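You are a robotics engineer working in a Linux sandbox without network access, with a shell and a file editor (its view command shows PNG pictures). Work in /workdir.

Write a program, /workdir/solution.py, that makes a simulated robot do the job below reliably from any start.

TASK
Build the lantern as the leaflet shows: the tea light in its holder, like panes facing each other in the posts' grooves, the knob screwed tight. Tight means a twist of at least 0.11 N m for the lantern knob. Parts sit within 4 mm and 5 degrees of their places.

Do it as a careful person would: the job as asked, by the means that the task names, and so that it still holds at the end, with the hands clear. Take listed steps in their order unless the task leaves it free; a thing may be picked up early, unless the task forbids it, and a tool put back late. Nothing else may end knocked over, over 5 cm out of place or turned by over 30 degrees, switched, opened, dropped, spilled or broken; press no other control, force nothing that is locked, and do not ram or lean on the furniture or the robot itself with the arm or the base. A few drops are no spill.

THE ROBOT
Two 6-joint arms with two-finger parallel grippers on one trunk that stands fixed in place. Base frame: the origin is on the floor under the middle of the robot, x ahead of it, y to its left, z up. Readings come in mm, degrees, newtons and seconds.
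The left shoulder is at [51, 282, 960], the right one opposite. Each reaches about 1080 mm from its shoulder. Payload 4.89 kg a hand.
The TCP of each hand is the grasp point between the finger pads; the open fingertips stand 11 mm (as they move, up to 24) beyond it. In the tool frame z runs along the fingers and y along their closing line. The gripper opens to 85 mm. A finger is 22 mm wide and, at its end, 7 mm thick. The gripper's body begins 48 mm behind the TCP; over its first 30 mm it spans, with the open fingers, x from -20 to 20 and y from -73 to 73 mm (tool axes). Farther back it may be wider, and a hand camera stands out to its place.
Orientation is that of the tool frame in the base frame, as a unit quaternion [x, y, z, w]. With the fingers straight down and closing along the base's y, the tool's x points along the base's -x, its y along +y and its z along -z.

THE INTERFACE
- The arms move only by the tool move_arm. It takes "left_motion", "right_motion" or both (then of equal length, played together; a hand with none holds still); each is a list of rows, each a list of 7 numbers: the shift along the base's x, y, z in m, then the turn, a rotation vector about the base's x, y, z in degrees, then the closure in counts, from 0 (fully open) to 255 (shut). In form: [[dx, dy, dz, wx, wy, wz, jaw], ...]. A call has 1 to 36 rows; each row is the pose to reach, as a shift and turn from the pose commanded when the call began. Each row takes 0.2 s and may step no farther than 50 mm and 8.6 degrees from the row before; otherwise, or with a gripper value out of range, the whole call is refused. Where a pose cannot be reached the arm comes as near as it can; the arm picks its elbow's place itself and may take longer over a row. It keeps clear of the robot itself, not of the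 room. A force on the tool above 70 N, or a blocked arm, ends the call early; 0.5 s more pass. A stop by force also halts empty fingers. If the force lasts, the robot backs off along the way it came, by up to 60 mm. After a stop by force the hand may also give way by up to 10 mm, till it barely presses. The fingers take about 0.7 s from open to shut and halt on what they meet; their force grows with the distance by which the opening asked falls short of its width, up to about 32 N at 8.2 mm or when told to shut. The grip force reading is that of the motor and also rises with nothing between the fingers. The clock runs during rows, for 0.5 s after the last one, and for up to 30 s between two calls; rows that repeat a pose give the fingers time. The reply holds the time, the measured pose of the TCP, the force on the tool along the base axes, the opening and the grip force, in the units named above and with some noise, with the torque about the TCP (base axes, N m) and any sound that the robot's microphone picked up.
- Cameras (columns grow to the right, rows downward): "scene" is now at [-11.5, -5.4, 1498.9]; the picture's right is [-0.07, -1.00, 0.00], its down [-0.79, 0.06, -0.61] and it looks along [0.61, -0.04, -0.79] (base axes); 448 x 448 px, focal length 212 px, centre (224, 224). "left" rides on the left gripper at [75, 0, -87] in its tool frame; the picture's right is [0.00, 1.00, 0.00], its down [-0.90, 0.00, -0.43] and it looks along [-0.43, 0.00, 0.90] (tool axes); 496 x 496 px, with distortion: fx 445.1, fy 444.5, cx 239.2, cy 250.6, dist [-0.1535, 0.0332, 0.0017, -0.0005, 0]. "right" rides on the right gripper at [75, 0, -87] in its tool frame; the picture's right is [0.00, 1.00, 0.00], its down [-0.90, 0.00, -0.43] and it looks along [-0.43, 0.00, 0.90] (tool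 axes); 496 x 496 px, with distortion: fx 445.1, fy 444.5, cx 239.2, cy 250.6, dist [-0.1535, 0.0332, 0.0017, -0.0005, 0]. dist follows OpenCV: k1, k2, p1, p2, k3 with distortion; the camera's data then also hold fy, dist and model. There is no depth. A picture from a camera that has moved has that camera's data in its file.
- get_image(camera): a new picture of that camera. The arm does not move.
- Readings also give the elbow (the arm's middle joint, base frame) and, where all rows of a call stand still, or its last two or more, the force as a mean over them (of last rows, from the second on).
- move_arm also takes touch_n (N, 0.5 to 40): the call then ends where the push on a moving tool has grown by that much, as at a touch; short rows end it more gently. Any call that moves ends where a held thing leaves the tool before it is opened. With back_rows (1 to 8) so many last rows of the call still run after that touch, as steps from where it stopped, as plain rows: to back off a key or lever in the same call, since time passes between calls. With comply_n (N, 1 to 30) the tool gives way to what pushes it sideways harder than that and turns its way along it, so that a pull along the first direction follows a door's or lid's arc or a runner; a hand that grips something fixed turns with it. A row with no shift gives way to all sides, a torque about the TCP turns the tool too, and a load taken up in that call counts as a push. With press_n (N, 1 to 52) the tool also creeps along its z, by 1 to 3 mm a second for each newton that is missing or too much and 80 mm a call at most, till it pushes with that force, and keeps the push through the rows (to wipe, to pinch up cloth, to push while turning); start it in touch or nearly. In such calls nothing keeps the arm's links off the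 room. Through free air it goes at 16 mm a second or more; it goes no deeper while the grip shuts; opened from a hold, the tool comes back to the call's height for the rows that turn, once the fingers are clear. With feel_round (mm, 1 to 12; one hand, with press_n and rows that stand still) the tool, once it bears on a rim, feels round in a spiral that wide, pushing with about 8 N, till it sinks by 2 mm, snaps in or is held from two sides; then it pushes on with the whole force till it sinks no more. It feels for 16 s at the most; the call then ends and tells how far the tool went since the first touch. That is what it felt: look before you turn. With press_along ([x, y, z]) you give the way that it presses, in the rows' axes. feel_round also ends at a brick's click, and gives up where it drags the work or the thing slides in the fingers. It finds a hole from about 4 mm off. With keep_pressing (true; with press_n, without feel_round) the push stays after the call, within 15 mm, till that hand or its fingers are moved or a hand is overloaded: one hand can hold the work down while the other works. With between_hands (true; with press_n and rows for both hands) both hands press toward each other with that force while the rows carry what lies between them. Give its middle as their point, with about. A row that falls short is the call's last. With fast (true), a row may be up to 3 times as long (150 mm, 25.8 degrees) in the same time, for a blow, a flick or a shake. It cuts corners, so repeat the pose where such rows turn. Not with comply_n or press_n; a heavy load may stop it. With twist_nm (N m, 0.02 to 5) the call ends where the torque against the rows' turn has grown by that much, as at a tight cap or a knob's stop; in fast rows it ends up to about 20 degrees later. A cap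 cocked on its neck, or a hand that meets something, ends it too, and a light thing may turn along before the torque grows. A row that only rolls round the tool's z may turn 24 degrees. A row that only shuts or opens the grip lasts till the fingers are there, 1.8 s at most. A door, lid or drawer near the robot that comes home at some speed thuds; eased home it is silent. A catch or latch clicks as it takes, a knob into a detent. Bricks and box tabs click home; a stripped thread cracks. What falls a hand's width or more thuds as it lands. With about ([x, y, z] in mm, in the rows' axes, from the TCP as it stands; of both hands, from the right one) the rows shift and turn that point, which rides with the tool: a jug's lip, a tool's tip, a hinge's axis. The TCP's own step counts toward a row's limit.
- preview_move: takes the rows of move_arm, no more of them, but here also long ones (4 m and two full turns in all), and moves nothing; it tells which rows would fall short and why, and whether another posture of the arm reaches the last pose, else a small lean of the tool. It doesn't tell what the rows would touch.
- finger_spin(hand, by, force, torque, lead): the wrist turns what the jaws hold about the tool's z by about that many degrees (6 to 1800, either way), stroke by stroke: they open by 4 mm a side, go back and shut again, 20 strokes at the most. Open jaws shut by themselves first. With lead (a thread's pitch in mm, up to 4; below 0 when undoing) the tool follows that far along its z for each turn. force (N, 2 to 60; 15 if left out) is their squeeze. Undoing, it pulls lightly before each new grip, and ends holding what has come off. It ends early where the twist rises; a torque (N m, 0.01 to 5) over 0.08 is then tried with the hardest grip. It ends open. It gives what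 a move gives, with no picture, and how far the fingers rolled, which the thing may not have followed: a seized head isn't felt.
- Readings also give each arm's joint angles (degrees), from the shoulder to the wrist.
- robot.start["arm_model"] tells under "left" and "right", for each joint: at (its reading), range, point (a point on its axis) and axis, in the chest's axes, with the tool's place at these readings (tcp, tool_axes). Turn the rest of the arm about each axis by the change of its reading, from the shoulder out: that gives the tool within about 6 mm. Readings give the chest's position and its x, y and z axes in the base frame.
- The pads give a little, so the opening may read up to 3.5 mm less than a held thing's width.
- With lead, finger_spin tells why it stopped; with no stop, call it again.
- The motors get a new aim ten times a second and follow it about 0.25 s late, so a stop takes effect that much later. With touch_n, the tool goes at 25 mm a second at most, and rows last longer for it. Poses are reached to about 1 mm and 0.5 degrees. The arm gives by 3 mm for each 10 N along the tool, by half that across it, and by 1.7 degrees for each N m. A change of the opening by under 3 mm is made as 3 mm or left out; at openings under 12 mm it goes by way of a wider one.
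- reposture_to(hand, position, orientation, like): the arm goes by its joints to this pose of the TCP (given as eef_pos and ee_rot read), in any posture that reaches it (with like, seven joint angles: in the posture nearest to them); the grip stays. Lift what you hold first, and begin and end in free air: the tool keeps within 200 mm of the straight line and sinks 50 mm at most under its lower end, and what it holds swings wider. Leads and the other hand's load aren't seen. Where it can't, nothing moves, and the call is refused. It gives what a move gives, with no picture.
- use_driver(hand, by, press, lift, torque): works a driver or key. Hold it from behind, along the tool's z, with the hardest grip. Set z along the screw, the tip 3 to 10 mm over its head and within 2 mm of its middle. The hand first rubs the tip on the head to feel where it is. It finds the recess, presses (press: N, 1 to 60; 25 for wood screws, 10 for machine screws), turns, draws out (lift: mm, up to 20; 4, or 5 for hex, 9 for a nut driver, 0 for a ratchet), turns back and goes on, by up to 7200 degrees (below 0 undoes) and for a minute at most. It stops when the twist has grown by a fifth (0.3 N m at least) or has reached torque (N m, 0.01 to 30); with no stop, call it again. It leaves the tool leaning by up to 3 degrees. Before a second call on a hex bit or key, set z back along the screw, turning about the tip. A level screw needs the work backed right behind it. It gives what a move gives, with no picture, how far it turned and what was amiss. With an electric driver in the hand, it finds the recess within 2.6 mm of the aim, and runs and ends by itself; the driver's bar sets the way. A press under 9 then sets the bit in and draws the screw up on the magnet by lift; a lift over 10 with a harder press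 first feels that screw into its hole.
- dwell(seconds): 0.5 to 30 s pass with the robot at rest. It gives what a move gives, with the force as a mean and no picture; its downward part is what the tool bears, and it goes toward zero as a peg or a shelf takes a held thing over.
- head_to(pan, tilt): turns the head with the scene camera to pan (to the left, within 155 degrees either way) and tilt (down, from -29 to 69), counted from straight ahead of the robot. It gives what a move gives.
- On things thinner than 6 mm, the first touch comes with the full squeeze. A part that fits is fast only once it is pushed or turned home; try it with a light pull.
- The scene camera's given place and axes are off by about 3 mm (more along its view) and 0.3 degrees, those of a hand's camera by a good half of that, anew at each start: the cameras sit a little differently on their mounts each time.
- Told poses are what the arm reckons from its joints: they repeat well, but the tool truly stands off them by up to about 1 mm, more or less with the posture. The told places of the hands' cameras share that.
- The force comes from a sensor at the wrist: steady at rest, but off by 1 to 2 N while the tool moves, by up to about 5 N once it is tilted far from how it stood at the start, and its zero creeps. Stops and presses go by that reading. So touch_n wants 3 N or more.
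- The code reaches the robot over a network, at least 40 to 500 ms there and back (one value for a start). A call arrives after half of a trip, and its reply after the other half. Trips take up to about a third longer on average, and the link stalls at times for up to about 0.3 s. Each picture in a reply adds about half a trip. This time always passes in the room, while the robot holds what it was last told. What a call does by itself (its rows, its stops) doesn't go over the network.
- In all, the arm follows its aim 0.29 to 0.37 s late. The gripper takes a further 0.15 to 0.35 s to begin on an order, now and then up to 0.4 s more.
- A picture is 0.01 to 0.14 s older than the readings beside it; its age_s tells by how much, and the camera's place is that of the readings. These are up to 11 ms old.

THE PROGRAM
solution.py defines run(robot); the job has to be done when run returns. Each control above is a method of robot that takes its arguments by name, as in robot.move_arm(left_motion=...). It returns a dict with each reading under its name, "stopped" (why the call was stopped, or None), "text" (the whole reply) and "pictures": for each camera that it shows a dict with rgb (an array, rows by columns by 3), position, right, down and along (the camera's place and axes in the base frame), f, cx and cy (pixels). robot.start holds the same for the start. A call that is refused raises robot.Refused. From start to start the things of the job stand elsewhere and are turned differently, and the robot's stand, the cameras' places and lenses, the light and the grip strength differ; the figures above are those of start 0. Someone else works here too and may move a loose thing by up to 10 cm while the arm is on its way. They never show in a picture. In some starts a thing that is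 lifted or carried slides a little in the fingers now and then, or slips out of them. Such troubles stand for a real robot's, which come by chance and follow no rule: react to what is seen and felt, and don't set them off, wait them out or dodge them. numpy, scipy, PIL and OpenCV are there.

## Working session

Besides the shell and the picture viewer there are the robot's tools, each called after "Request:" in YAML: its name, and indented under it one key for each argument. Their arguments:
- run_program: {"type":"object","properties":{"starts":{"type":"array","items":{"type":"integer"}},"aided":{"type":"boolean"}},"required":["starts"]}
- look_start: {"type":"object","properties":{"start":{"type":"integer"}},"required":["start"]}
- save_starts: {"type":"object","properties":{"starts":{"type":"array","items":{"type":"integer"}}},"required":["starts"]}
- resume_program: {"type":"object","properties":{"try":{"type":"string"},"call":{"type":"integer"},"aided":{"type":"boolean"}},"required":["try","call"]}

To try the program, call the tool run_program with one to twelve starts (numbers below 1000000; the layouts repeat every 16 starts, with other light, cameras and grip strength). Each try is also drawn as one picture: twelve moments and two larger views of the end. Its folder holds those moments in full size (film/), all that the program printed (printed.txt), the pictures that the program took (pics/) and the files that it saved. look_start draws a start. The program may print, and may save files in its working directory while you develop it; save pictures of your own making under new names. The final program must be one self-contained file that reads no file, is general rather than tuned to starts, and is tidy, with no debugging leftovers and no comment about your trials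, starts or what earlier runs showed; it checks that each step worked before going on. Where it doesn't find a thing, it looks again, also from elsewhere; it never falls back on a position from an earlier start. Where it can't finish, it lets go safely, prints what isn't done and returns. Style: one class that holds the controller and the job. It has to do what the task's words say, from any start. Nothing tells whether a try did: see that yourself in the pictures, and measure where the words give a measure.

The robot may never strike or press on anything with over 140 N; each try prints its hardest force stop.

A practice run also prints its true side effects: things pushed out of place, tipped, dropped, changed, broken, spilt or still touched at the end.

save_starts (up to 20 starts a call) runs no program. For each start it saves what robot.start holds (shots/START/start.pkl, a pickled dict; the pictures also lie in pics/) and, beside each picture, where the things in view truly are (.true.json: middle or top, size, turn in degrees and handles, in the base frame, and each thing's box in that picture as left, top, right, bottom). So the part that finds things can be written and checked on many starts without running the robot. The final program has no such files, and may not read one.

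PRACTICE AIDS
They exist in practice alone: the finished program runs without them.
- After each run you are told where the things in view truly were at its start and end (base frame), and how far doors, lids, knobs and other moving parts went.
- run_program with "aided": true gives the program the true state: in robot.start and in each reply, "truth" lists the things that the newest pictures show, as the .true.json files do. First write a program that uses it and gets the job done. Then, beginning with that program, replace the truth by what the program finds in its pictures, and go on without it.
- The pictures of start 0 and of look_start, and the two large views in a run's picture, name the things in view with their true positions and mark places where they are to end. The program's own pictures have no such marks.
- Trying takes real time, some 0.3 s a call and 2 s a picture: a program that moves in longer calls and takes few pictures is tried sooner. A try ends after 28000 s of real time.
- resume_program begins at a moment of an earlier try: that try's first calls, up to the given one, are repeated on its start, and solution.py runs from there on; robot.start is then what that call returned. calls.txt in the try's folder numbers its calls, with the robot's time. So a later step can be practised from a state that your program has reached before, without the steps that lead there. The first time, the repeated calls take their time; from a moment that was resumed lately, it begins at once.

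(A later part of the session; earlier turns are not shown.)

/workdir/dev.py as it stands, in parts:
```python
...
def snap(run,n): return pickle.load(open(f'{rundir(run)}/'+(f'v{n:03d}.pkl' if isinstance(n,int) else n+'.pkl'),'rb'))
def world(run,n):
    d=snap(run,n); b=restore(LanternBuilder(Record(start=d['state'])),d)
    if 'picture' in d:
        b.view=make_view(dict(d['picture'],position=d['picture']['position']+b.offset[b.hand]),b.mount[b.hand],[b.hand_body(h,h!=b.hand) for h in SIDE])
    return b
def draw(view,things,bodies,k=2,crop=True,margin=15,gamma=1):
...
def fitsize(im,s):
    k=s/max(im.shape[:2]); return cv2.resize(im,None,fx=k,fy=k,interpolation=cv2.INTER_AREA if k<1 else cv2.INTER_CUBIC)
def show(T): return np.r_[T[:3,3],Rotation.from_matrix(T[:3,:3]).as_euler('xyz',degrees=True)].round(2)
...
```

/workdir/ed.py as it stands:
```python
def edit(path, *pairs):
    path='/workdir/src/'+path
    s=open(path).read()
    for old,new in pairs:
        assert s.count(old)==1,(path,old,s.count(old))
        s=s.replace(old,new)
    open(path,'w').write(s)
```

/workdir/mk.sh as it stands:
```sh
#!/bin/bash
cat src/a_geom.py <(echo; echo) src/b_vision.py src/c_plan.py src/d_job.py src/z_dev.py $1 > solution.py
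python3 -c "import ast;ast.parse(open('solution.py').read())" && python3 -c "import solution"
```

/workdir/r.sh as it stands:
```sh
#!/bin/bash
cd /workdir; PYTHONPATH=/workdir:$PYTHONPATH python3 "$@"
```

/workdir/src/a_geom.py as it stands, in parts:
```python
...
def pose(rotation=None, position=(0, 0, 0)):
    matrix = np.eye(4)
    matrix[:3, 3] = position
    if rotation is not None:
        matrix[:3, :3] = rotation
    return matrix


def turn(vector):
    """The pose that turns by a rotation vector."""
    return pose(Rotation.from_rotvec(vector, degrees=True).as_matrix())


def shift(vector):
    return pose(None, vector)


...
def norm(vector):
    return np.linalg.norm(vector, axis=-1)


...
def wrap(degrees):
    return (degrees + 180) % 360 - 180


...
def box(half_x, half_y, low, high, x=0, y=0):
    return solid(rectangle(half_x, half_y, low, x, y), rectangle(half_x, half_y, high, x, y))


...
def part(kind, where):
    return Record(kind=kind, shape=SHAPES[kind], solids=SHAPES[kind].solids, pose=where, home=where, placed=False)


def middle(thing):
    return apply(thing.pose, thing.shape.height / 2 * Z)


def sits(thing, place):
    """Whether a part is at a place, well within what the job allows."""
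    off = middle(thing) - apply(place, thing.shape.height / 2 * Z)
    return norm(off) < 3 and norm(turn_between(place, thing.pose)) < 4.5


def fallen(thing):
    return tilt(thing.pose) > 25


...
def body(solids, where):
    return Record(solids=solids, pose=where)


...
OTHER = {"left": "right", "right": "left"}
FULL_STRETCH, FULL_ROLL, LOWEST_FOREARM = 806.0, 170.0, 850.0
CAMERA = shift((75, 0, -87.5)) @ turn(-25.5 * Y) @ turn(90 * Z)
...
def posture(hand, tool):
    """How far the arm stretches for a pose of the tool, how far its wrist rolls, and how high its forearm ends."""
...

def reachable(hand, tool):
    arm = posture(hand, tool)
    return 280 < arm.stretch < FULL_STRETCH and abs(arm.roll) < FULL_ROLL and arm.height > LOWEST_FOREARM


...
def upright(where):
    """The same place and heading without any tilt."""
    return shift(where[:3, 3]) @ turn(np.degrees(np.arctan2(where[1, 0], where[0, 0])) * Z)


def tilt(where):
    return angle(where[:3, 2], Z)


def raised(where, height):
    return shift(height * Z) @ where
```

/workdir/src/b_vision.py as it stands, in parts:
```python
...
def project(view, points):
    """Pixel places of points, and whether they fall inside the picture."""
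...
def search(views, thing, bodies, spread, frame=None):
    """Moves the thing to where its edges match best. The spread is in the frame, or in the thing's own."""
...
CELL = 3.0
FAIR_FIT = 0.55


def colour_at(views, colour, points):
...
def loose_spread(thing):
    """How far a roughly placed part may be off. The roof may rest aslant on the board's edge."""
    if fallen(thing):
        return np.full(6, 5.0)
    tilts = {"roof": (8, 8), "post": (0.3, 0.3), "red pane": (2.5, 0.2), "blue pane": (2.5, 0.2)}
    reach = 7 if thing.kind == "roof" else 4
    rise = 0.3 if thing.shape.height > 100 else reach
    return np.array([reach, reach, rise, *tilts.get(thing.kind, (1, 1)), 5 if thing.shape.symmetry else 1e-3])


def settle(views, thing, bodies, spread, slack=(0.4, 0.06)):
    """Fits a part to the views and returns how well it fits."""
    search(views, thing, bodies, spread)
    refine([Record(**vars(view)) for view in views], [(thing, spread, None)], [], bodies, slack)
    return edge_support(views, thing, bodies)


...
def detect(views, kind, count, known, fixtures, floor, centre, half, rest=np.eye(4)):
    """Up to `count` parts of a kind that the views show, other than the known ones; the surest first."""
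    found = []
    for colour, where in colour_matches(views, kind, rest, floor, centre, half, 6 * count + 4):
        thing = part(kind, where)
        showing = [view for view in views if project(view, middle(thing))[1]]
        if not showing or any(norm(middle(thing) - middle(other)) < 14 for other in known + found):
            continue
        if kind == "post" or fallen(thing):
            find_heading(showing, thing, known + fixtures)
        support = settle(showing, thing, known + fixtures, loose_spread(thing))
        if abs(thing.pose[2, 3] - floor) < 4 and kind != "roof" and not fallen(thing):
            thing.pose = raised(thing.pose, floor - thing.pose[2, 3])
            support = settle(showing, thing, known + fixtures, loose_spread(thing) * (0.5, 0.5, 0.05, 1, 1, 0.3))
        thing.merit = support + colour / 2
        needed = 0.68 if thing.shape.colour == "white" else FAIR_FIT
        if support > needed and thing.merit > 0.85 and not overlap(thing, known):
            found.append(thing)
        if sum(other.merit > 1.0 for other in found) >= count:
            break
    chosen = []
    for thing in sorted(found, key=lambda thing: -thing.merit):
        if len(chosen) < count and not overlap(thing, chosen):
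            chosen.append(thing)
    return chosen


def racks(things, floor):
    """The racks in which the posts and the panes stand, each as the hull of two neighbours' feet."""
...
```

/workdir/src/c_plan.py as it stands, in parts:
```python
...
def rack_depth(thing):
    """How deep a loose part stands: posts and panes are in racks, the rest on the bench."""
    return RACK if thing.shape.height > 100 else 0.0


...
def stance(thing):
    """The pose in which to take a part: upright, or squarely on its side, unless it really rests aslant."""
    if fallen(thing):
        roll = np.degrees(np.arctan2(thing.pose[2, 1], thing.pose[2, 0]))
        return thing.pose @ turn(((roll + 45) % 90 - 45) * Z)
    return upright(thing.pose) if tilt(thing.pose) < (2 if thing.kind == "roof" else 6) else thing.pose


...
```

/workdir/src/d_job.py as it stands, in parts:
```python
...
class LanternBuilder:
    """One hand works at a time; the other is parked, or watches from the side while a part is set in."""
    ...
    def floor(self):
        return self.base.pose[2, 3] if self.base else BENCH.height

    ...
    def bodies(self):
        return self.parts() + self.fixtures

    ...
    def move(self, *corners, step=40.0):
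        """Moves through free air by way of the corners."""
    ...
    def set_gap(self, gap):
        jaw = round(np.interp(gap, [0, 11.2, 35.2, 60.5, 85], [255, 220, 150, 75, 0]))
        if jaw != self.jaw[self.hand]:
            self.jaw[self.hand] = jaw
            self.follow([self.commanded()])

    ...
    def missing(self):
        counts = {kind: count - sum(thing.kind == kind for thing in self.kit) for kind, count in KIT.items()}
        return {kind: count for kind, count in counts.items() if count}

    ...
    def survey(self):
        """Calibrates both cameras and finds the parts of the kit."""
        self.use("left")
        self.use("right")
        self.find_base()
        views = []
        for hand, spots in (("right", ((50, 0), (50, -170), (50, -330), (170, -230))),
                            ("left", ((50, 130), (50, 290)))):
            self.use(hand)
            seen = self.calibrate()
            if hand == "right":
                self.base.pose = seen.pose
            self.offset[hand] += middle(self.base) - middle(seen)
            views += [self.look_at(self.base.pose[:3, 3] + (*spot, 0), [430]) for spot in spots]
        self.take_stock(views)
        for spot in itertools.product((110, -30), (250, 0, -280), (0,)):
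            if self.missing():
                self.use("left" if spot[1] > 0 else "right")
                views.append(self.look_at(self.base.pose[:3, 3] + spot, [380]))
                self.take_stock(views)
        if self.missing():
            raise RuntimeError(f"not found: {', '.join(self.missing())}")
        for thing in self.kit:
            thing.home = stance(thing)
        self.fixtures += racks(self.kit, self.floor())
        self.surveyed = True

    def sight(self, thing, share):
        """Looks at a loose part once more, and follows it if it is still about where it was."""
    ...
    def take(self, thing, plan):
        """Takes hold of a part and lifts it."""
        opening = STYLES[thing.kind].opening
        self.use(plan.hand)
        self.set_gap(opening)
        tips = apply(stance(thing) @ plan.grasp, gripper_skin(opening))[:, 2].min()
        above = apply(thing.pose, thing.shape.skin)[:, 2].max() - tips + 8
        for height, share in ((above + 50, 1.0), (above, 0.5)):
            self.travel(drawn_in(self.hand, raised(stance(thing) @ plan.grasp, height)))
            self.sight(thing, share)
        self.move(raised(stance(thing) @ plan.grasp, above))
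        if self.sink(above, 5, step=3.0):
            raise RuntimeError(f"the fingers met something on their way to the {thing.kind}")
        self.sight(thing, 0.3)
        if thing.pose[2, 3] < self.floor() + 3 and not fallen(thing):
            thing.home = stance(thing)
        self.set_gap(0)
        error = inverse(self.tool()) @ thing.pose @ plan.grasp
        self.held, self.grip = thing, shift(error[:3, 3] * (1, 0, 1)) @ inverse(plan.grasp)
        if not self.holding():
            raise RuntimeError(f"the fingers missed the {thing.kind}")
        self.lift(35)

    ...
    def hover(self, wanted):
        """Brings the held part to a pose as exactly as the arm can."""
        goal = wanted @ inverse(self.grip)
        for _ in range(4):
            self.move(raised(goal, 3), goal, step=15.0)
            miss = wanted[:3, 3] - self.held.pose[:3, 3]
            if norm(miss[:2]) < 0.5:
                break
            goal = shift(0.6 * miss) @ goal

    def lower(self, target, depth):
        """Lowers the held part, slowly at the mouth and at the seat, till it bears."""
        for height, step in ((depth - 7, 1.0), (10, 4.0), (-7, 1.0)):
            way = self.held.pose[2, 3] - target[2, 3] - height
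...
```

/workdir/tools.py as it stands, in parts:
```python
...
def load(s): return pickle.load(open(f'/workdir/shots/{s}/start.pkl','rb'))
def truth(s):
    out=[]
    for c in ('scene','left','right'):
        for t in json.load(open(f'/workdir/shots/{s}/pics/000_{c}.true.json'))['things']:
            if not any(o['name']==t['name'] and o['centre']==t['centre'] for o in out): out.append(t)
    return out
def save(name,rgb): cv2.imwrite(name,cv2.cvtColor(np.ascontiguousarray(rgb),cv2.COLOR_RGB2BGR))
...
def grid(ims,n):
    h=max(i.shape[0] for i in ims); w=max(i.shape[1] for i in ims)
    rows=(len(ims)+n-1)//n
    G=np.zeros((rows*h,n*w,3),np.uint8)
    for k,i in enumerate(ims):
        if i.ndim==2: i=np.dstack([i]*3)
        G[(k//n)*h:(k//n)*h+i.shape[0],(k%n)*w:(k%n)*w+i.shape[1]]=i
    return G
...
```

```bash
cd /workdir && sed -n 145,186p runs/017_start81/log.txt | cut -c1-210; ls runs/017_start81 | grep -v "^v\|pkl"; sed -n 338,350p runs/017_start81/calls.txt | cut -c1-400; cat > tmp/q6.py <<'E'
from dev import *
b=world('017_start81',128); b2=world('017_start81',129)
ims=[]
for n in (126,127,128,129):
    b=world('017_start81',n)
    ims.append(fitsize(draw(b.view,[],b.bodies(),k=2,crop=False),560))
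save('tmp/a.png',grid(ims,2))
for t in b.kit:
    if 'pane' in t.kind: print(t.kind,show(t.pose),show(t.home),t.placed)
E
./r.sh tmp/q6.py
```

```text
[834] c431 v159 grip 0.88 [ 0.13 -0.03 -0.14  0.03 -0.07  0.18] off [-0.08 -0.11  0.11] at [-0.23  0.67  0.11 -0.14 -0.15 -0.16]
[851] c439 v161 FOUND red pane [924.03  -0.77 768.53   0.44  -0.21  91.18] moved [-0.7   1.85 -0.16]
[851] c439 v161 placed red pane 0.9 [ -2.54 -59.03   0.04   0.44  -0.21   1.22]
[851] c439 v161 == mark take439 real 2599
[851] c439 v161 plan red pane left 55 [ 924.52   10.59  863.51 -179.43   39.78   91.55] [865.     1.81 768.5    0.     0.    89.96]
[863] c443 v162 sight red pane 1.0 [-1.12 -0.16  0.02  0.57  0.08 -0.62]
[865] c445 v163 sight red pane 1.0 [ 1.51  0.3   0.   -0.77  0.17  0.03]
[871] c448 v164 sight red pane 1.0 [ 0.26 -1.87 -0.01 -0.15 -0.01 -0.14]
[875] c450 v164 gap 3.2 28.8 [925.3, 10.1, 898.9]
[880] c454 v166 grip 0.86 [ 0.69  0.71 -0.44  0.07 -0.26 -0.29] off [ 0.05  0.18 -0.09] at [ 0.82 -0.38 49.43  0.37  0.02  0.35]
[883] c457 v168 grip 0.87 [-0.1   0.22 -0.27 -0.13 -0.03 -0.07] off [ 0.13 -0.    0.04] at [ 0.01 -0.52 33.74  0.33  0.02  0.05]
[892] c461 v168 tap from [-0.18 -0.39 25.84] to [ 0.15 -1.01 16.69] [-1.5, -1.8, -1.5]
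[892] c463 v170 grip 0.85 [-0.7  -0.25  0.27 -0.03 -0.24  0.13] off [-0.15  0.01 -0.25] at [-2.09  0.09 16.71  0.14  0.04 -0.01]
[902] c467 v170 tap from [-0.43  0.11 26.71] to [-0.23 -0.09 17.81] [-1.2, -1.6, -0.4]
[902] c469 v172 grip 0.87 [-0.15 -0.04  0.13  0.11 -0.27  0.04] off [0.07 0.07 0.17] at [-0.64  0.31 18.02  0.14  0.31 -0.26]
[910] c473 v172 tap from [ 0.86 -0.09 26.2 ] to [ 0.8  -0.24 17.98] [-1.4, -1.4, -1.2]
[910] c475 v174 grip 0.88 [-0.04  0.08  0.03  0.34 -0.57  0.16] off [-0.21 -0.06  0.16] at [-1.23 -0.37 18.22 -0.07  0.69 -0.21]
[919] c479 v174 tap from [ 0.04  1.14 25.71] to [ 0.01  0.87 16.99] [-1.2, -1.7, 0.5]
[919] c481 v176 grip 0.87 [-0.46  0.11  0.02 -0.07  0.9  -0.  ] off [-0.09  0.11 -0.21] at [ 1.99 -0.12 16.95  0.03 -1.23 -0.21]
[927] c484 v176 tap from [-0.78  0.01 26.15] to [-0.38  0.21 18.25] [-0.7, -1.7, -0.1]
[927] c486 v178 grip 0.87 [ 0.34 -0.3   0.62 -0.26  0.2  -0.06] off [0.22 0.06 0.15] at [ 0.44  0.19 17.68 -0.11 -0.04  0.51]
[934] c489 v178 tap from [ 0.31 -0.96 25.98] to [ 0.31 -0.86 17.68] [-1.1, -1.6, 0.3]
[934] c491 v180 grip 0.84 [-0.65  0.07 -0.22  0.18 -0.41  0.05] off [ 0.01  0.05 -0.17] at [-1.8  -0.21 18.15 -0.02  0.37 -0.16]
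[942] c494 v180 tap from [ 1.97 -0.45 25.93] to [ 2.43 -0.03 18.43] [-1.3, -1.6, -0.5]
[942] c496 v182 grip 0.85 [ 0.09 -0.3   0.23  0.    0.52 -0.2 ] off [0.09 0.07 0.06] at [ 0.77 -2.03 18.18 -0.14 -0.26  0.  ]
[952] c501 v182 tap from [ 1.16  1.87 26.13] to [ 0.92  1.85 18.39] [-1.2, -1.7, 0.0]
[952] c503 v184 grip 0.83 [ 0.27  0.46  0.24  0.01 -0.12 -0.  ] off [ 0.01  0.06 -0.01] at [ 1.78 -1.36 18.04  0.3  -0.07  0.01]
[960] c506 v184 tap from [-0.59  1.4  26.17] to [-0.32  1.5  17.53] [-1.5, -1.7, 0.5]
[960] c508 v186 grip 0.86 [-0.3  -0.34  0.13 -0.23  0.1   0.07] off [ 0.04  0.11 -0.07] at [ 1.45  0.26 17.53 -0.36 -0.24  0.1 ]
[970] c513 v186 tap from [-2.14  0.05 26.06] to [-2.08  0.13 18.03] [-1.4, -1.3, -0.4]
[970] c515 v188 grip 0.86 [ 0.14  0.27 -0.38  0.15 -0.48  0.12] off [-0.2   0.02  0.01] at [-0.24  2.1  18.32  0.12  0.68 -0.08]
[981] c520 v188 tap from [-1.01 -1.44 26.22] to [-0.48 -1.77 17.04] [-1.2, -1.7, -0.1]
[981] c522 v190 grip 0.86 [ 0.06 -0.36  0.21 -0.17  1.01  0.  ] off [ 0.16 -0.07  0.27] at [-0.37  0.45 16.98 -0.27 -1.1   0.04]
[988] c525 v190 tap from [ 0.53 -1.24 26.09] to [ 0.32 -1.11 17.67] [-1.2, -1.4, -0.8]
[988] c527 v192 grip 0.83 [-0.4   0.12 -0.    0.06 -0.36  0.08] off [-0.06 -0.07  0.01] at [-2.06 -0.37 18.    0.03  0.14 -0.18]
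[992] c528 v192 MISHAP RuntimeError: the red pane would not go in 3.2 [866.2, 12.9, 892.2]
[992] c528 v192 == mark mishap528 real 3068
[1001] c533 v194 grip 0.88 [ 0.93  0.14 -0.    0.14  0.39 -0.08] off [-0.04 -0.12 -0.37] at [ 0.45  0.23 49.56  0.35 -0.07  0.19]
[1004] c536 v196 grip 0.86 [ 0.16  0.01 -0.78 -0.27 -0.07 -0.19] off [-0.03 -0.16  0.04] at [ 0.16 -0.43 34.92  0.07  0.51  0.41]
[1017] c541 v196 tap from [ 0.21  0.2  25.42] to [ 0.35  0.43 -0.1 ] [-1.1, -1.9, -0.1]
[1017] c543 v198 grip 0.9 [ 0.25 -0.1  -0.17  0.05 -0.12 -0.03] off [ 0.1  -0.24  0.25] at [ 0.31 -0.25  0.13  0.06  0.53 -0.01]
[1034] c551 v200 FOUND red pane [924.69  -0.58 768.53  -0.79  -0.06  90.88] moved [-0.25  1.61 -0.15]
calls.txt
film
film.png
log.txt
pics
printed.txt
solution.py
338 692.6 s move_arm
339 692.8 s get_image
340 693.2 s get_image
341 695.5 s move_arm
342 698.8 s move_arm
343 699.1 s get_image
344 699.5 s get_image
345 701.8 s move_arm
346 703.1 s move_arm
347 706.7 s move_arm
348 707.0 s get_image
349 707.5 s get_image
350 709.7 s move_arm
red pane [ 830.53 -149.83  791.75   -0.11    0.57  179.78] [864.72 134.29 768.46   0.     0.    89.98] True
red pane [864.75   2.47 786.46  -0.1   -0.    90.11] [925.4   -2.39 768.59   0.     0.    90.22] False
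blue pane [ 780.53 -200.21  792.43   -0.02   -0.18   90.17] [924.53 134.09 768.56   0.     0.    90.01] True
blue pane [ 880.84 -200.55  792.29   -0.2     0.33   90.48] [865.     1.81 768.5    0.     0.    89.96] True
```

View /workdir/tmp/a.png

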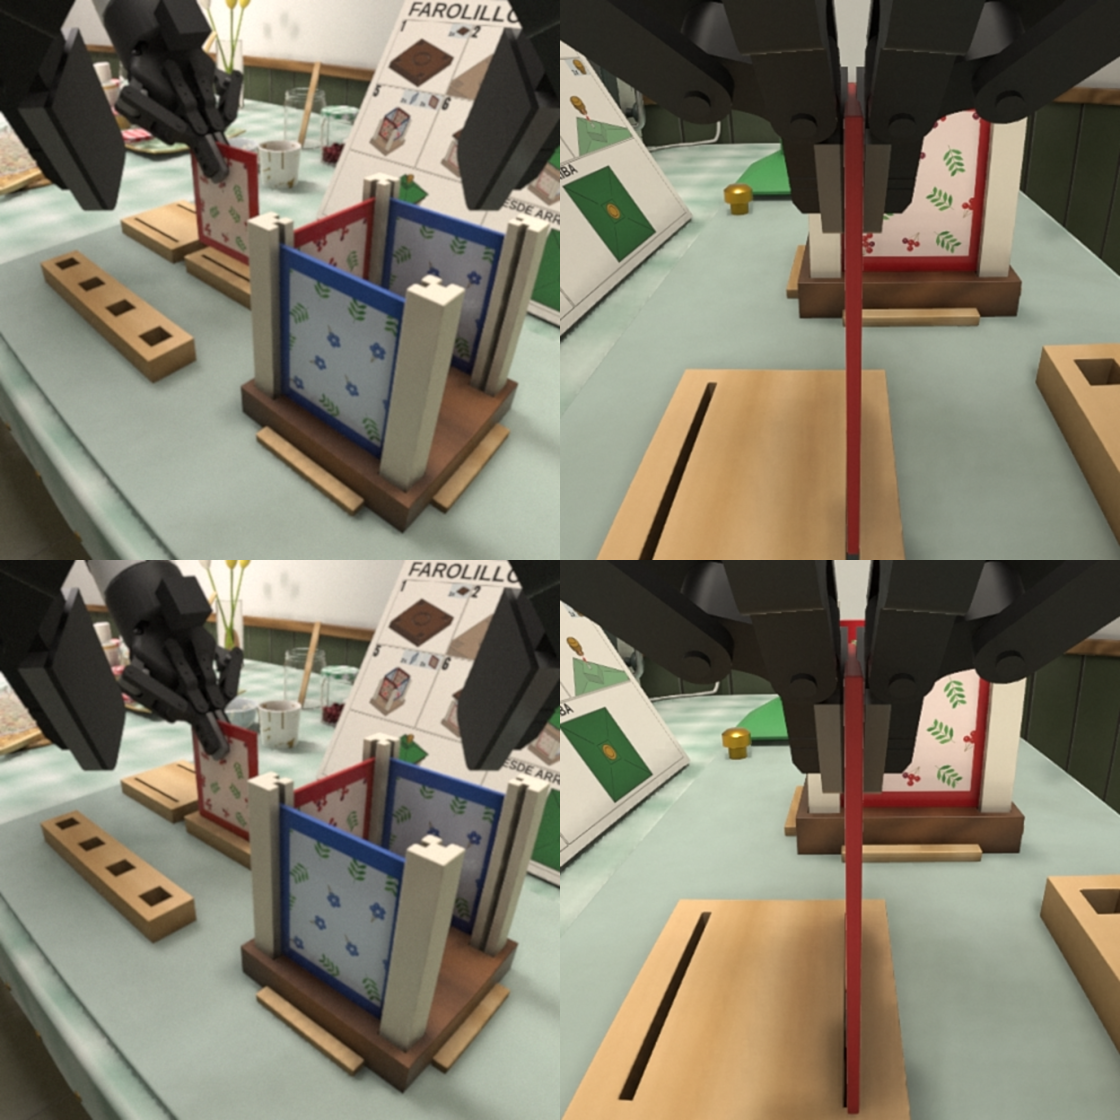

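```bash
cd /workdir && ls shots | tr '\n' ' '; cat > tmp/q7.py <<'E'
from dev import *
import re
N={'post':'lantern post','red pane':'berry pane','blue pane':'blue flower pane'}
rows={'pane':[], 'post':[]}
for d in sorted(glob.glob('runs/01[57]_start*')):
    s=int(d.split('start')[1]); run=d.split('/')[1]
    try: a=snap(run,'survey'); e=snap(run,'set_panes')
    except Exception as x: continue
    T=truth(s%16); c=np.array([t for t in T if t['name']=='lantern base'][0]['centre'][:2]); off=a['base'][:2,3]-c
    for (k,p,h,_),(k2,p2,h2,_) in zip(a['kit'],e['kit']):
        if k in N:
            ts=[np.array(t['centre'][:2]) for t in T if t['name']==N[k]]
            if not ts: continue
            t=min(ts,key=lambda t:norm(t-h[:2,3]))
            if norm(t-h[:2,3])>8 or norm(t-h2[:2,3])>8: continue
            R=h[:2,:2].T
            rows[k.split()[-1]].append(np.r_[R@(h[:2,3]-t-off),R@(h2[:2,3]-t-off)])
for k,v in rows.items():
    v=np.array(v); print(k,len(v),'rms',np.sqrt((v**2).mean(0)),'max',abs(v).max(0))
E
./r.sh tmp/q7.py
cat > t5.py <<'E'
from dev import *
import sys
N={'frame':'lantern top frame','roof':'lantern roof','holder':'tea light holder','light':'battery tea light','knob':'lantern knob','post':'lantern post','red pane':'berry pane','blue pane':'blue flower pane'}
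def from_truth(s):
    T=truth(s); b=LanternBuilder(Record(start=load(s))); b.surveyed=True
    c=[t for t in T if t['name']=='lantern base'][0]['centre']; b.base=part('base',shift([c[0],c[1],769]))
    for k,n in N.items():
        for t in T:
            if t['name']==n: b.kit.append(part(k,shift([*t['centre'][:2],round(t['centre'][2]-t['size'][2]/2)])@turn(t['yaw']*Z)))
    [setattr(t,'home',t.pose) for t in b.kit]; b.fixtures=[body([box(77, 40, 0, 22), box(40, 77, 0, 22)], b.base.pose)]+racks(b.kit,769)
    return b
if __name__=='__main__':
  import dev
  for s in sys.argv[1:]:
    if '=' in s:
        k,v=s.split('='); setattr(dev,k,float(v)); continue
    s=int(s); b=from_truth(s); out=[]
    if b.missing(): print(s,'missing',b.missing())
    def carry(thing,plan):
        st=max(posture(plan.hand,w).stretch for w in (stance(thing)@plan.grasp,raised(stance(thing)@plan.grasp,45),plan.target@plan.grasp,raised(plan.target@plan.grasp,plan.depth+8)))
        out.append(f"{thing.kind[:4]}{'*' if plan.target[2,3]<770 else ''}:{plan.hand[0]}{round(tilt(turn(180*X)@plan.target@plan.grasp))}({plan.cost:.0f},{st:.0f})")
        thing.home=thing.pose; thing.pose=plan.target
    b.carry=carry; t=time.time()
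    for step in ('set_holder','set_light','set_posts','set_panes','set_frame','set_roof','set_knob'):
        try: getattr(b,step)()
        except RuntimeError as e: out.append(step+'?'+str(e))
    print(s,round(time.time()-t),' '.join(out))
E
nproc; for l in 806 796 788; do (./r.sh t5.py FULL_STRETCH=$l 1 8 > tmp/plan$l.txt &) ; done; sleep 150; tail tmp/plan*.txt
```

```text
0 1 10 11 12 13 14 15 2 3 4 5 6 7 8 9 pane 86 rms [0.54 3.67 0.8  1.05] max [1.59 5.91 3.61 2.03]
post 87 rms [0.61 0.51 0.66 0.64] max [2.76 1.25 2.43 1.95]
2
==> tmp/plan788.txt <==

==> tmp/plan796.txt <==

==> tmp/plan806.txt <==
1 78 hold:r0(5,699) ligh:r0(0,703) post:r0(11,768) post:r8(19,777) post:r0(4,712) post:r0(5,739) blue:r8(23,805) blue:l32(58,793) red :l32(51,803) red *:l40(56,802) red :r8(32,805) fram:r0(13,741) roof:r0(6,772) knob:r8(15,781)
8 70 hold:r0(5,714) ligh:r0(0,718) knob*:r8(18,800) post:r8(16,761) post:r8(17,774) post:r0(1,737) post:l0(12,805) blue:r24(49,798) red :l40(62,804) red :l32(56,805) blue:l24(45,791) fram:r0(16,758) roof:r8(19,799) knob:r8(8,728)
```

```bash
cd /workdir && cat > tmp/q7.py <<'E'
from dev import *
import re
N={'post':'lantern post','red pane':'berry pane','blue pane':'blue flower pane'}
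rows={'pane':[], 'post':[]}
for d in sorted(glob.glob('runs/01[57]_start*')):
    s=int(d.split('start')[1]); run=d.split('/')[1]
    try: a=snap(run,'survey')
    except Exception as x: continue
    T=truth(s%16); c=np.array([t for t in T if t['name']=='lantern base'][0]['centre'][:2]); off=a['base'][:2,3]-c
    L=open(d+'/log.txt').read().split('\n')
    for i,l in enumerate(L):
        m=re.search(r'c(\d+) v\d+ plan (post|red pane|blue pane) (left|right)',l)
        if not m or not all('sight' in x for x in L[i+1:i+4]): continue
        k=m[2]; nums=lambda x: np.array(re.findall(r'\[([^\]]*)\]',x)[-1].split(),float)
        ds=np.array([nums(x) for x in L[i+1:i+4]])
        w=snap(run,f'take{int(m[1]):03d}')
        g=np.array(re.findall(r'\[([^\]]*)\]',l)[1].split(),float)
        p=min([p for kk,p,_,pl in w['kit'] if kk==k],key=lambda p:norm(p[:2,3]-g[:2]))
        ts=[np.array(t['centre'][:2]) for t in T if t['name']==N[k]]
        if not ts: continue
        t=min(ts,key=lambda t:norm(t-p[:2,3]))
        if norm(t-p[:2,3])>8: continue
        R=upright(p)[:2,:2].T
        e=np.vstack([np.zeros(2),ds[:,:2]]).cumsum(0)+p[:2,3]-t-off
        rows[k.split()[-1]].append((e@R.T).T.ravel())
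for k,v in rows.items():
    v=np.array(v); print(k,len(v),'\nrms',np.sqrt((v**2).mean(0)),'\nmax',abs(v).max(0))
E
./r.sh tmp/q7.py; tail tmp/plan*.txt
```

```text
pane 93 
rms [0.53 0.63 0.58 0.92 3.66 1.81 1.35 1.26] 
max [1.59 3.24 1.73 3.6  5.91 8.95 6.2  6.2 ]
post 93 
rms [0.6  0.6  0.64 0.65 0.51 0.51 0.58 0.66] 
max [2.76 2.45 2.21 2.42 1.25 1.35 2.07 2.05]
==> tmp/plan788.txt <==
1 72 hold:r0(5,699) ligh:r0(0,703) post:r0(11,768) post:r8(19,777) post:r0(4,712) post:r0(5,739) blue:r24(45,778) red :l32(53,784) blue:l40(62,782) red *:l60(72,780) red :r24(38,778) fram:r0(13,741) roof:r0(6,772) knob:r8(15,781)
8 84 hold:r0(5,714) ligh:r0(0,718) knob*:r16(20,765) post:r8(17,774) post:r16(27,782) post:r0(5,737) post:r0(6,766) blue:r32(65,781) red :l24(36,778) blue:l32(54,779) red *:l48(60,781) red :r32(59,781) fram:r0(16,758) roof:r16(21,763) knob:r8(8,728)

==> tmp/plan796.txt <==
1 76 hold:r0(5,699) ligh:r0(0,703) post:r0(11,768) post:r8(19,777) post:r0(4,712) post:r0(5,739) blue:r16(36,788) red :l32(50,793) blue:l40(62,782) red *:l48(62,792) red :r16(28,788) fram:r0(13,741) roof:r0(6,772) knob:r8(15,781)
8 78 hold:r0(5,714) ligh:r0(0,718) knob*:r16(20,765) post:r8(17,774) post:r16(27,782) post:r0(5,737) post:r0(6,766) blue:r24(44,791) blue:l24(43,784) red :l24(38,791) red *:l40(54,790) red :r24(51,791) fram:r0(16,758) roof:r16(21,763) knob:r8(8,728)

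==> tmp/plan806.txt <==
1 78 hold:r0(5,699) ligh:r0(0,703) post:r0(11,768) post:r8(19,777) post:r0(4,712) post:r0(5,739) blue:r8(23,805) blue:l32(58,793) red :l32(51,803) red *:l40(56,802) red :r8(32,805) fram:r0(13,741) roof:r0(6,772) knob:r8(15,781)
8 70 hold:r0(5,714) ligh:r0(0,718) knob*:r8(18,800) post:r8(16,761) post:r8(17,774) post:r0(1,737) post:l0(12,805) blue:r24(49,798) red :l40(62,804) red :l32(56,805) blue:l24(45,791) fram:r0(16,758) roof:r8(19,799) knob:r8(8,728)
```

```bash
cd /workdir && sed -i 's|        rows\[k.split()\[-1\]\].append((e@R.T).T.ravel())|        rows[k.split()[-1]].append((e@R.T).T.ravel())\n        if abs(rows[k.split()[-1]][-1][[2,3,6,7]]).max()>2.2: print(run,rows[k.split()[-1]][-1]); print("\\n".join(x[:170] for x in L[i:i+6]))|' tmp/q7.py && ./r.sh tmp/q7.py
```

```text
015_start65 [-0.52 -0.63 -0.28 -0.28 -4.66 -6.29 -6.2  -6.2 ]
[638] c314 v118 plan red pane left 63 [927.33  13.08 862.33 176.91  48.26  87.32] [864.3   -0.58 769.24   0.     0.    89.7 ]
[648] c317 v119 sight red pane 1.0 [ 1.63 -0.12  0.06 -0.4  -0.28  0.24]
[650] c319 v120 sight red pane 0.83 [-0.09  0.35 -0.01 -0.08  0.01  0.03]
[655] c322 v121 sight red pane 0.53 [0. 0. 0. 0. 0. 0.]
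[655] c322 v121 gap 26.0 0.0 [932.6, 14.0, 862.9]
[655] c322 v121 MISHAP RuntimeError: the red pane is not where it was 26.0 [932.6, 14.0, 862.9]
015_start65 [-0.63 -0.11 -0.3  -2.79  1.55  1.7   1.33  1.25]
[665] c327 v123 plan red pane left 56 [ 927.23   10.65  864.15 -177.7    39.97   91.79] [864.3   -0.58 769.24   0.     0.    89.7 ]
[673] c330 v124 sight red pane 1.0 [-0.15  0.52  0.    0.2   0.   -0.48]
[675] c332 v125 sight red pane 1.0 [ 0.37 -0.19 -0.01 -0.22  0.    0.  ]
[680] c335 v126 sight red pane 1.0 [ 0.09 -2.49  0.   -0.09 -0.07  0.25]
[684] c337 v126 gap 3.1 35.8 [924.6, 12.4, 899.8]
[690] c341 v128 grip 0.89 [ 2.01 -0.06 -1.9   0.01 -0.21 -0.09] off [ 0.42 -0.04  0.12] at [ 2.45  0.06 50.79  0.1   0.26  0.01]
015_start72 [-0.46 -0.36 -0.54 -3.6   4.44  6.82  1.09  0.81]
[488] c275 v107 plan red pane left 60 [ 867.73  180.63  863.32 -175.06   40.02   92.94] [ 829.56 -199.97  792.57    0.      0.   -179.85]
[505] c280 v108 sight red pane 0.68 [-2.38  0.11  0.15 -0.55  0.08  0.04]
[506] c282 v109 sight red pane 0.94 [ 5.73 -0.2  -0.3  -1.48 -0.02  0.16]
[511] c285 v110 sight red pane 0.99 [ 0.27 -3.06  0.   -0.15 -0.04 -0.22]
[514] c287 v110 gap 3.3 31.5 [865.2, 181.1, 899.0]
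[526] c292 v112 grip 0.89 [ 1.06  0.99 -1.85 -0.49  0.36 -0.29] off [-0.23 -0.25 -0.37] at [  3.85  -2.22 145.71  -0.23  -0.12   0.27]
015_start73 [-2.76 -2.45 -2.21 -2.42  0.3   0.51 -0.11 -0.48]
[317] c143 v56 plan post right 4 [ 604.47  161.01  892.06 -179.71    1.03  -89.6 ] [ 729.78    0.51  774.81    0.06   -0.03 -179.97]
[327] c146 v57 sight post 0.92 [ 0.21 -0.31 -0.01 -0.1  -0.16 -0.15]
[329] c148 v58 sight post 0.92 [-0.61 -0.24  0.   -0.09 -0.06  0.15]
[335] c151 v59 sight post 0.73 [-0.38  0.21  0.   -0.07 -0.03  0.44]
[340] c153 v59 gap 18.0 26.7 [604.2, 162.8, 926.4]
[349] c157 v61 grip 0.89 [ 1.6   0.16 -1.13  0.19 -0.23  0.2 ] off [-0.16  0.21 -0.45] at [ 2.24 -0.11 46.62 -0.09  0.03  0.11]
017_start81 [-0.11 -0.94 -0.98 -2.24 -3.47  1.11  1.26  0.66]
[662] c323 v120 plan red pane left 56 [927.4   11.77 863.41 178.38  40.19  89.27] [865.     1.81 768.5    0.     0.    89.96]
[672] c326 v121 sight red pane 1.0 [-4.57 -0.86  0.06  2.94  0.06 -0.33]
[674] c328 v122 sight red pane 1.0 [-0.15 -0.04  0.    0.17  0.04  0.01]
[680] c331 v123 sight red pane 0.88 [ 0.6  -1.25  0.   -0.08 -0.07  0.23]
[684] c333 v123 gap 3.2 30.0 [925.2, 10.4, 898.8]
[690] c337 v125 grip 0.88 [ 0.65  0.56 -1.28  0.12 -0.21 -0.1 ] off [ 0.01 -0.18 -0.33] at [ 1.56 -0.28 49.9  -0.1   0.    0.05]
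017_start81 [-0.58 -0.71 -0.44 -2.32  2.03  3.15  1.64  1.42]
[851] c439 v161 plan red pane left 55 [ 924.52   10.59  863.51 -179.43   39.78   91.55] [865.     1.81 768.5    0.     0.    89.96]
[863] c443 v162 sight red pane 1.0 [-1.12 -0.16  0.02  0.57  0.08 -0.62]
[865] c445 v163 sight red pane 1.0 [ 1.51  0.3   0.   -0.77  0.17  0.03]
[871] c448 v164 sight red pane 1.0 [ 0.26 -1.87 -0.01 -0.15 -0.01 -0.14]
[875] c450 v164 gap 3.2 28.8 [925.3, 10.1, 898.9]
[880] c454 v166 grip 0.86 [ 0.69  0.71 -0.44  0.07 -0.26 -0.29] off [ 0.05  0.18 -0.09] at [ 0.82 -0.38 49.43  0.37  0.02  0.35]
017_start88 [-0.19 -3.24 -1.27 -1.41  4.65  8.95  4.21  3.04]
[524] c296 v114 plan red pane left 60 [ 867.74  179.56  863.66 -174.93   40.     93.17] [ 830.04 -201.02  792.93    0.      0.    179.91]
[538] c301 v115 sight red pane 0.7 [-4.3  -3.05  0.03  0.    0.04 -1.63]
[540] c303 v116 sight red pane 0.79 [ 4.74  1.97 -0.06 -2.09 -0.05  1.73]
[545] c306 v117 sight red pane 0.85 [ 1.17 -0.15  0.   -0.15 -0.2   1.01]
[548] c308 v117 gap 2.9 19.2 [861.0, 179.1, 898.8]
[560] c313 v119 grip 0.91 [ 2.63 -0.46 -1.23 -0.18 -2.16 -0.67] off [-0.33 -0.18 -0.37] at [  2.89  -2.28 144.07   0.3    2.4    0.74]
pane 93 
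rms [0.53 0.63 0.58 0.92 3.66 1.81 1.35 1.26] 
max [1.59 3.24 1.73 3.6  5.91 8.95 6.2  6.2 ]
post 93 
rms [0.6  0.6  0.64 0.65 0.51 0.51 0.58 0.66] 
max [2.76 2.45 2.21 2.42 1.25 1.35 2.07 2.05]
```

```bash
cd /workdir && cat > tmp/q8.py <<'E'
from dev import *
import re
N={'red pane':'berry pane','blue pane':'blue flower pane'}
rows=[]
for d in sorted(glob.glob('runs/017_start*')):
    s=int(d.split('start')[1]); run=d.split('/')[1]
    b=world(run,'survey')
    n=int(re.search(r'v(\d+) == mark survey',open(d+'/log.txt').read())[1])
    ns=[k for k in range(1,n+1)]
    ws=[world(run,k) for k in ns]
    base=next(k for k,w in zip(ns,ws) if w.base is not None)
    ns=list(range(base+6,base+10))+list(range(base+16,n+1))
    views=[world(run,k).view for k in ns]
    T=truth(s%16); c=np.array([t for t in T if t['name']=='lantern base'][0]['centre'][:2]); off=b.base.pose[:2,3]-c
    for t in b.kit:
        if t.kind in N:
            ts=[np.array(x['centre'][:2]) for x in T if x['name']==N[t.kind]]
            if not ts: continue
            c=min(ts,key=lambda x:norm(x-t.pose[:2,3]))
            if norm(c-t.pose[:2,3])>10: continue
            R=upright(t.pose)[:2,:2].T
            e0=R@(t.pose[:2,3]-c-off); t0=show(t.pose)[3]
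            sh=[v for v in views if project(v,middle(t))[1]]
            sup=settle(sh,t,b.bodies(),loose_spread(t)*(0.5,0.5,0.05,1,1,0.3))
            e1=R@(t.pose[:2,3]-c-off)
            rows.append(np.r_[e0,t0,e1,show(t.pose)[3],sup,len(sh)]); print(run,t.kind,rows[-1])
v=np.array(rows); print(np.sqrt((v**2).mean(0)),abs(v).max(0))
E
./r.sh tmp/q8.py
```

```text
017_start76 red pane [ 0.3  -2.58 -0.74  0.03  0.86  1.23  0.96  2.  ]
017_start76 red pane [-0.14 -4.77 -2.18 -0.13  0.02  0.73  0.91  3.  ]
017_start76 blue pane [-0.22 -2.61 -0.76 -0.03  0.82  1.27  0.94  3.  ]
017_start76 blue pane [ 0.57 -5.09 -2.25  0.03 -0.1   0.64  0.98  2.  ]
017_start77 red pane [-0.6   5.2   3.96 -0.02  0.47  1.19  0.89  2.  ]
017_start77 red pane [-0.04 -4.04 -1.62 -0.11 -1.59 -0.17  0.81  3.  ]
017_start77 blue pane [ 0.25 -2.99 -0.8   0.15 -0.37  0.78  0.91  3.  ]
017_start77 blue pane [ 0.57 -3.62 -1.61  0.41 -2.33 -0.8   0.79  2.  ]
017_start78 red pane [ 0.75 -2.97 -0.69  0.49  0.23  1.15  0.9   2.  ]
017_start78 red pane [ 0.06 -5.08 -2.21  0.2   0.21  0.89  0.87  3.  ]
017_start78 blue pane [ 0.17 -3.06 -0.79  0.13  0.58  1.25  0.92  3.  ]
017_start78 blue pane [ 0.46 -5.64 -2.23  0.28 -0.47  0.71  0.96  2.  ]
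017_start79 red pane [ 1.03 -2.49 -0.53  0.56  0.13  0.96  0.95  2.  ]
017_start79 red pane [0.08 0.8  1.25 0.09 1.04 1.42 0.93 3.  ]
017_start79 blue pane [ 0.64 -5.25 -2.15  0.22 -0.24  0.69  0.99  2.  ]
017_start79 blue pane [ 0.42 -2.58 -0.66  0.06  0.82  1.26  0.94  3.  ]
017_start80 red pane [ 0.43 -3.47 -0.75  0.12 -0.08  1.14  0.94  2.  ]
017_start80 red pane [-0.48 -5.72 -2.38 -0.56 -0.8   0.7   0.89  3.  ]
017_start80 blue pane [-0.01 -3.41 -0.81 -0.18  0.18  1.24  0.93  3.  ]
017_start80 blue pane [ 0.54 -5.91 -2.17  0.16 -1.06  0.61  0.97  2.  ]
017_start81 red pane [-0.03  4.77  3.64 -0.03  0.67  1.12  0.97  2.  ]
017_start81 red pane [-0.11 -3.47 -1.24 -0.3  -0.56  0.57  0.91  3.  ]
017_start81 blue pane [ 0.31 -0.68  0.34  0.28 -0.69  0.32  0.96  2.  ]
017_start81 blue pane [0.98 4.35 3.5  0.83 1.58 1.87 0.91 3.  ]
017_start82 red pane [-0.79  5.47  3.64 -0.48  1.55  1.39  0.92  2.  ]
017_start82 red pane [ 0.23 -4.48 -1.93 -0.04 -0.93  0.18  0.93  3.  ]
017_start82 blue pane [ 0.3  -2.92 -0.86  0.23  0.49  1.16  0.9   3.  ]
017_start82 blue pane [-0.14 -0.11  0.29 -0.15  0.71  0.77  0.95  2.  ]
017_start83 red pane [-0.89  4.63  3.69 -0.29  1.2   1.77  0.95  2.  ]
017_start83 red pane [-0.01 -4.64 -1.77  0.19  0.47  1.17  0.93  3.  ]
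017_start83 blue pane [ 0.16 -2.01 -0.23  0.29  0.94  1.47  0.97  3.  ]
017_start83 blue pane [ 0.48 -1.67 -0.03  0.18 -0.19  0.86  0.95  2.  ]
017_start84 red pane [-0.35  0.2   0.9  -0.42  0.11  0.85  0.99  3.  ]
017_start84 red pane [ 0.6  -2.29 -0.55  0.2   0.75  1.2   0.97  2.  ]
017_start84 blue pane [ 0.09 -2.56 -0.65 -0.15  0.63  1.15  0.94  3.  ]
017_start84 blue pane [-0.06 -5.25 -2.16 -0.2   0.57  1.06  1.    2.  ]
017_start85 red pane [ 0.75 -2.37 -0.4   0.37 -0.13  0.93  0.96  2.  ]
017_start85 red pane [-0.52 -2.02 -0.01 -0.39 -0.33  0.99  0.94  3.  ]
017_start85 blue pane [ 0.44 -5.25 -2.04 -0.08 -0.44  0.76  0.98  2.  ]
017_start85 blue pane [-0.54 -3.   -0.59 -0.23  0.71  1.57  0.97  3.  ]
017_start86 red pane [-0.86  4.2   3.54 -0.45  0.44  1.38  0.96  2.  ]
017_start86 red pane [-0.4  -3.41 -1.33 -0.47  0.46  1.03  0.89  3.  ]
017_start86 blue pane [-0.45  4.82  3.61 -0.17  0.69  1.24  0.92  3.  ]
017_start86 blue pane [-0.44 -0.37  0.86 -0.46 -0.05  1.06  0.95  2.  ]
017_start88 red pane [-0.19  4.65  3.89 -0.16  0.33  1.18  0.95  2.  ]
017_start88 red pane [-0.46 -1.14  0.04 -0.42  0.13  0.84  0.84  3.  ]
017_start88 blue pane [0.32 4.62 3.62 0.29 1.14 1.56 0.94 3.  ]
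017_start88 blue pane [ 0.05 -1.98 -0.29  0.11 -2.21 -0.43  0.86  2.  ]
[0.47 3.78 1.99 0.3  0.84 1.08 0.93 2.55] [1.03 5.91 3.96 0.83 2.33 1.87 1.   3.  ]
```

```bash
cd /workdir && cp -r src tmp/src_v3 && cat > tmp/e.py <<'E'
from ed import edit
edit('a_geom.py',
("FULL_STRETCH, FULL_ROLL, LOWEST_FOREARM = 806.0, 170.0, 850.0","EASY_STRETCH, FULL_STRETCH, FULL_ROLL, LOWEST_FOREARM = 792.0, 811.0, 170.0, 850.0"),
("""def reachable(hand, tool):
    arm = posture(hand, tool)
    return 280 < arm.stretch < FULL_STRETCH and""",'''def reachable(hand, tool):
    """Whether the arm gets to a pose with some reach to spare for corrections."""
    arm = posture(hand, tool)
    return 280 < arm.stretch < EASY_STRETCH and'''))
edit('b_vision.py',
('"red pane": (2.5, 0.2), "blue pane": (2.5, 0.2)','"red pane": (1.8, 0.2), "blue pane": (1.8, 0.2)'))
edit('d_job.py',
("""        for thing in self.kit:
            thing.home = stance(thing)
        self.fixtures += racks(self.kit, self.floor())
""","""        for thing in self.kit:
            if rack_depth(thing):
                settle(views, thing, self.bodies() + racks(self.kit, self.floor()), loose_spread(thing) * CLOSER)
            thing.home = stance(thing)
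        self.fixtures += racks(self.kit, self.floor())
"""),
("""        self.move(raised(stance(thing) @ plan.grasp, above))
""","""        if thing.pose[2, 3] < self.floor() + 3 and not fallen(thing) and not sits(thing, thing.home):
            thing.home = stance(thing)
        self.move(raised(stance(thing) @ plan.grasp, above))
"""),
("""        if thing.pose[2, 3] < self.floor() + 3 and not fallen(thing):
            thing.home = stance(thing)
        self.set_gap(0)""","""        self.set_gap(0)"""),
("""                break
            goal = shift(0.6 * miss) @ goal
""","""                break
            goal = shift(0.6 * miss) @ goal
        if norm(miss[:2]) > 1.5:
            raise RuntimeError(f"the {self.hand} hand does not reach the place")
"""))
edit('b_vision.py',
("FAIR_FIT = 0.55\n","FAIR_FIT = 0.55\nCLOSER = np.array([0.5, 0.5, 0.05, 1, 1, 0.3])\n"),
("loose_spread(thing) * (0.5, 0.5, 0.05, 1, 1, 0.3))","loose_spread(thing) * CLOSER)"))
E
./r.sh tmp/e.py && cat > tmp/q8.py <<'E'
from dev import *
import re
N={'red pane':'berry pane','blue pane':'blue flower pane','post':'lantern post'}
rows={'pane':[],'post':[]}
for d in sorted(glob.glob('runs/01[57]_start*')):
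    s=int(d.split('start')[1]); run=d.split('/')[1]
    b=world(run,'survey'); b.fixtures=b.fixtures[:1]
    n=int(re.search(r'v(\d+) == mark survey',open(d+'/log.txt').read())[1])
    ns=[k for k in range(1,n+1)]
    base=next(k for k in ns if snap(run,k)['base'] is not None)
    ns=list(range(base+6,base+10))+list(range(base+16,n+1))
    views=[world(run,k).view for k in ns]
    T=truth(s%16); c=np.array([t for t in T if t['name']=='lantern base'][0]['centre'][:2]); off=b.base.pose[:2,3]-c
    for t in b.kit:
        if t.kind in N:
            p0=t.pose
            sup=settle(views,t,b.bodies()+racks(b.kit,b.floor()),loose_spread(t)*CLOSER)
            ts=[np.array(x['centre'][:2]) for x in T if x['name']==N[t.kind]]
            if not ts: continue
            c=min(ts,key=lambda x:norm(x-t.pose[:2,3]))
            if norm(c-t.pose[:2,3])>10: continue
            R=upright(t.pose)[:2,:2].T
            rows[t.kind.split()[-1]].append(np.r_[R@(p0[:2,3]-c-off),show(p0)[3],R@(t.pose[:2,3]-c-off),show(t.pose)[3],wrap(show(t.pose)[5]-show(p0)[5]),1-sup])
for k,v in rows.items():
    v=np.array(v); print(k,len(v),np.sqrt((v**2).mean(0)),abs(v).max(0))
E
./r.sh tmp/q8.py & ./r.sh t5.py 1 8; wait
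```

```text
pane 96 [0.53 3.72 1.97 0.34 0.85 1.11 0.15 0.08] [1.59 5.99 3.96 1.01 2.48 2.14 0.5  0.21]
post 96 [0.59 0.51 0.2  0.55 0.5  0.2  0.13 0.05] [2.76 1.25 0.47 2.5  1.47 0.6  0.43 0.15]
1 58 hold:r0(5,699) ligh:r0(0,703) post:r0(11,768) post:r8(19,777) post:r0(4,712) post:r0(5,739) blue:r16(36,788) red :l32(53,784) blue:l40(62,782) red *:l48(62,792) red :r16(28,788) fram:r0(13,741) roof:r0(6,772) knob:r8(15,781)
8 51 hold:r0(5,714) ligh:r0(0,718) knob*:r16(20,765) post:r8(17,774) post:r16(27,782) post:r0(5,737) post:r0(6,766) blue:r24(44,791) blue:l24(43,784) red :l24(38,791) red *:l40(54,790) red :r24(51,791) fram:r0(16,758) roof:r16(21,763) knob:r8(8,728)
```

```bash
cd /workdir && ./mk.sh e6.py && cat src/a_geom.py <(echo; echo) src/b_vision.py src/c_plan.py src/d_job.py > tmp/final.py && awk 'length>120{print FILENAME": "FNR": "length}' src/[a-d]*.py; python3 - <<'E'
import ast,re
s=open('/workdir/tmp/final.py').read(); t=ast.parse(s)
names=[]
for n in ast.walk(t):
    if isinstance(n,ast.FunctionDef):
        names.append(n.name)
        body=ast.unparse(ast.Module(n.body,[]))
        for a in n.args.args:
            if a.arg!='self' and not re.search(r'\b'+a.arg+r'\b',body): print('unused arg',n.name,a.arg)
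        for m in ast.walk(n):
            if isinstance(m,ast.Name) and isinstance(m.ctx,ast.Store) and m.id!='_' and len(re.findall(r'\b'+m.id+r'\b',body))<2: print('unused local',n.name,m.id)
for n in t.body:
    if isinstance(n,ast.Assign):
        names+= [m.id for x in n.targets for m in ast.walk(x) if isinstance(m,ast.Name)]
    if isinstance(n,(ast.Import,ast.ImportFrom)): names+=[a.asname or a.name for a in n.names]
for k in names:
    if len(re.findall(r'\b'+k+r'\b',s))<2: print('unused',k)
E
```

```text
src/b_vision.py: 32: 121
src/c_plan.py: 24: 123
src/d_job.py: 299: 121
unused wrap
unused __init__
unused build
```

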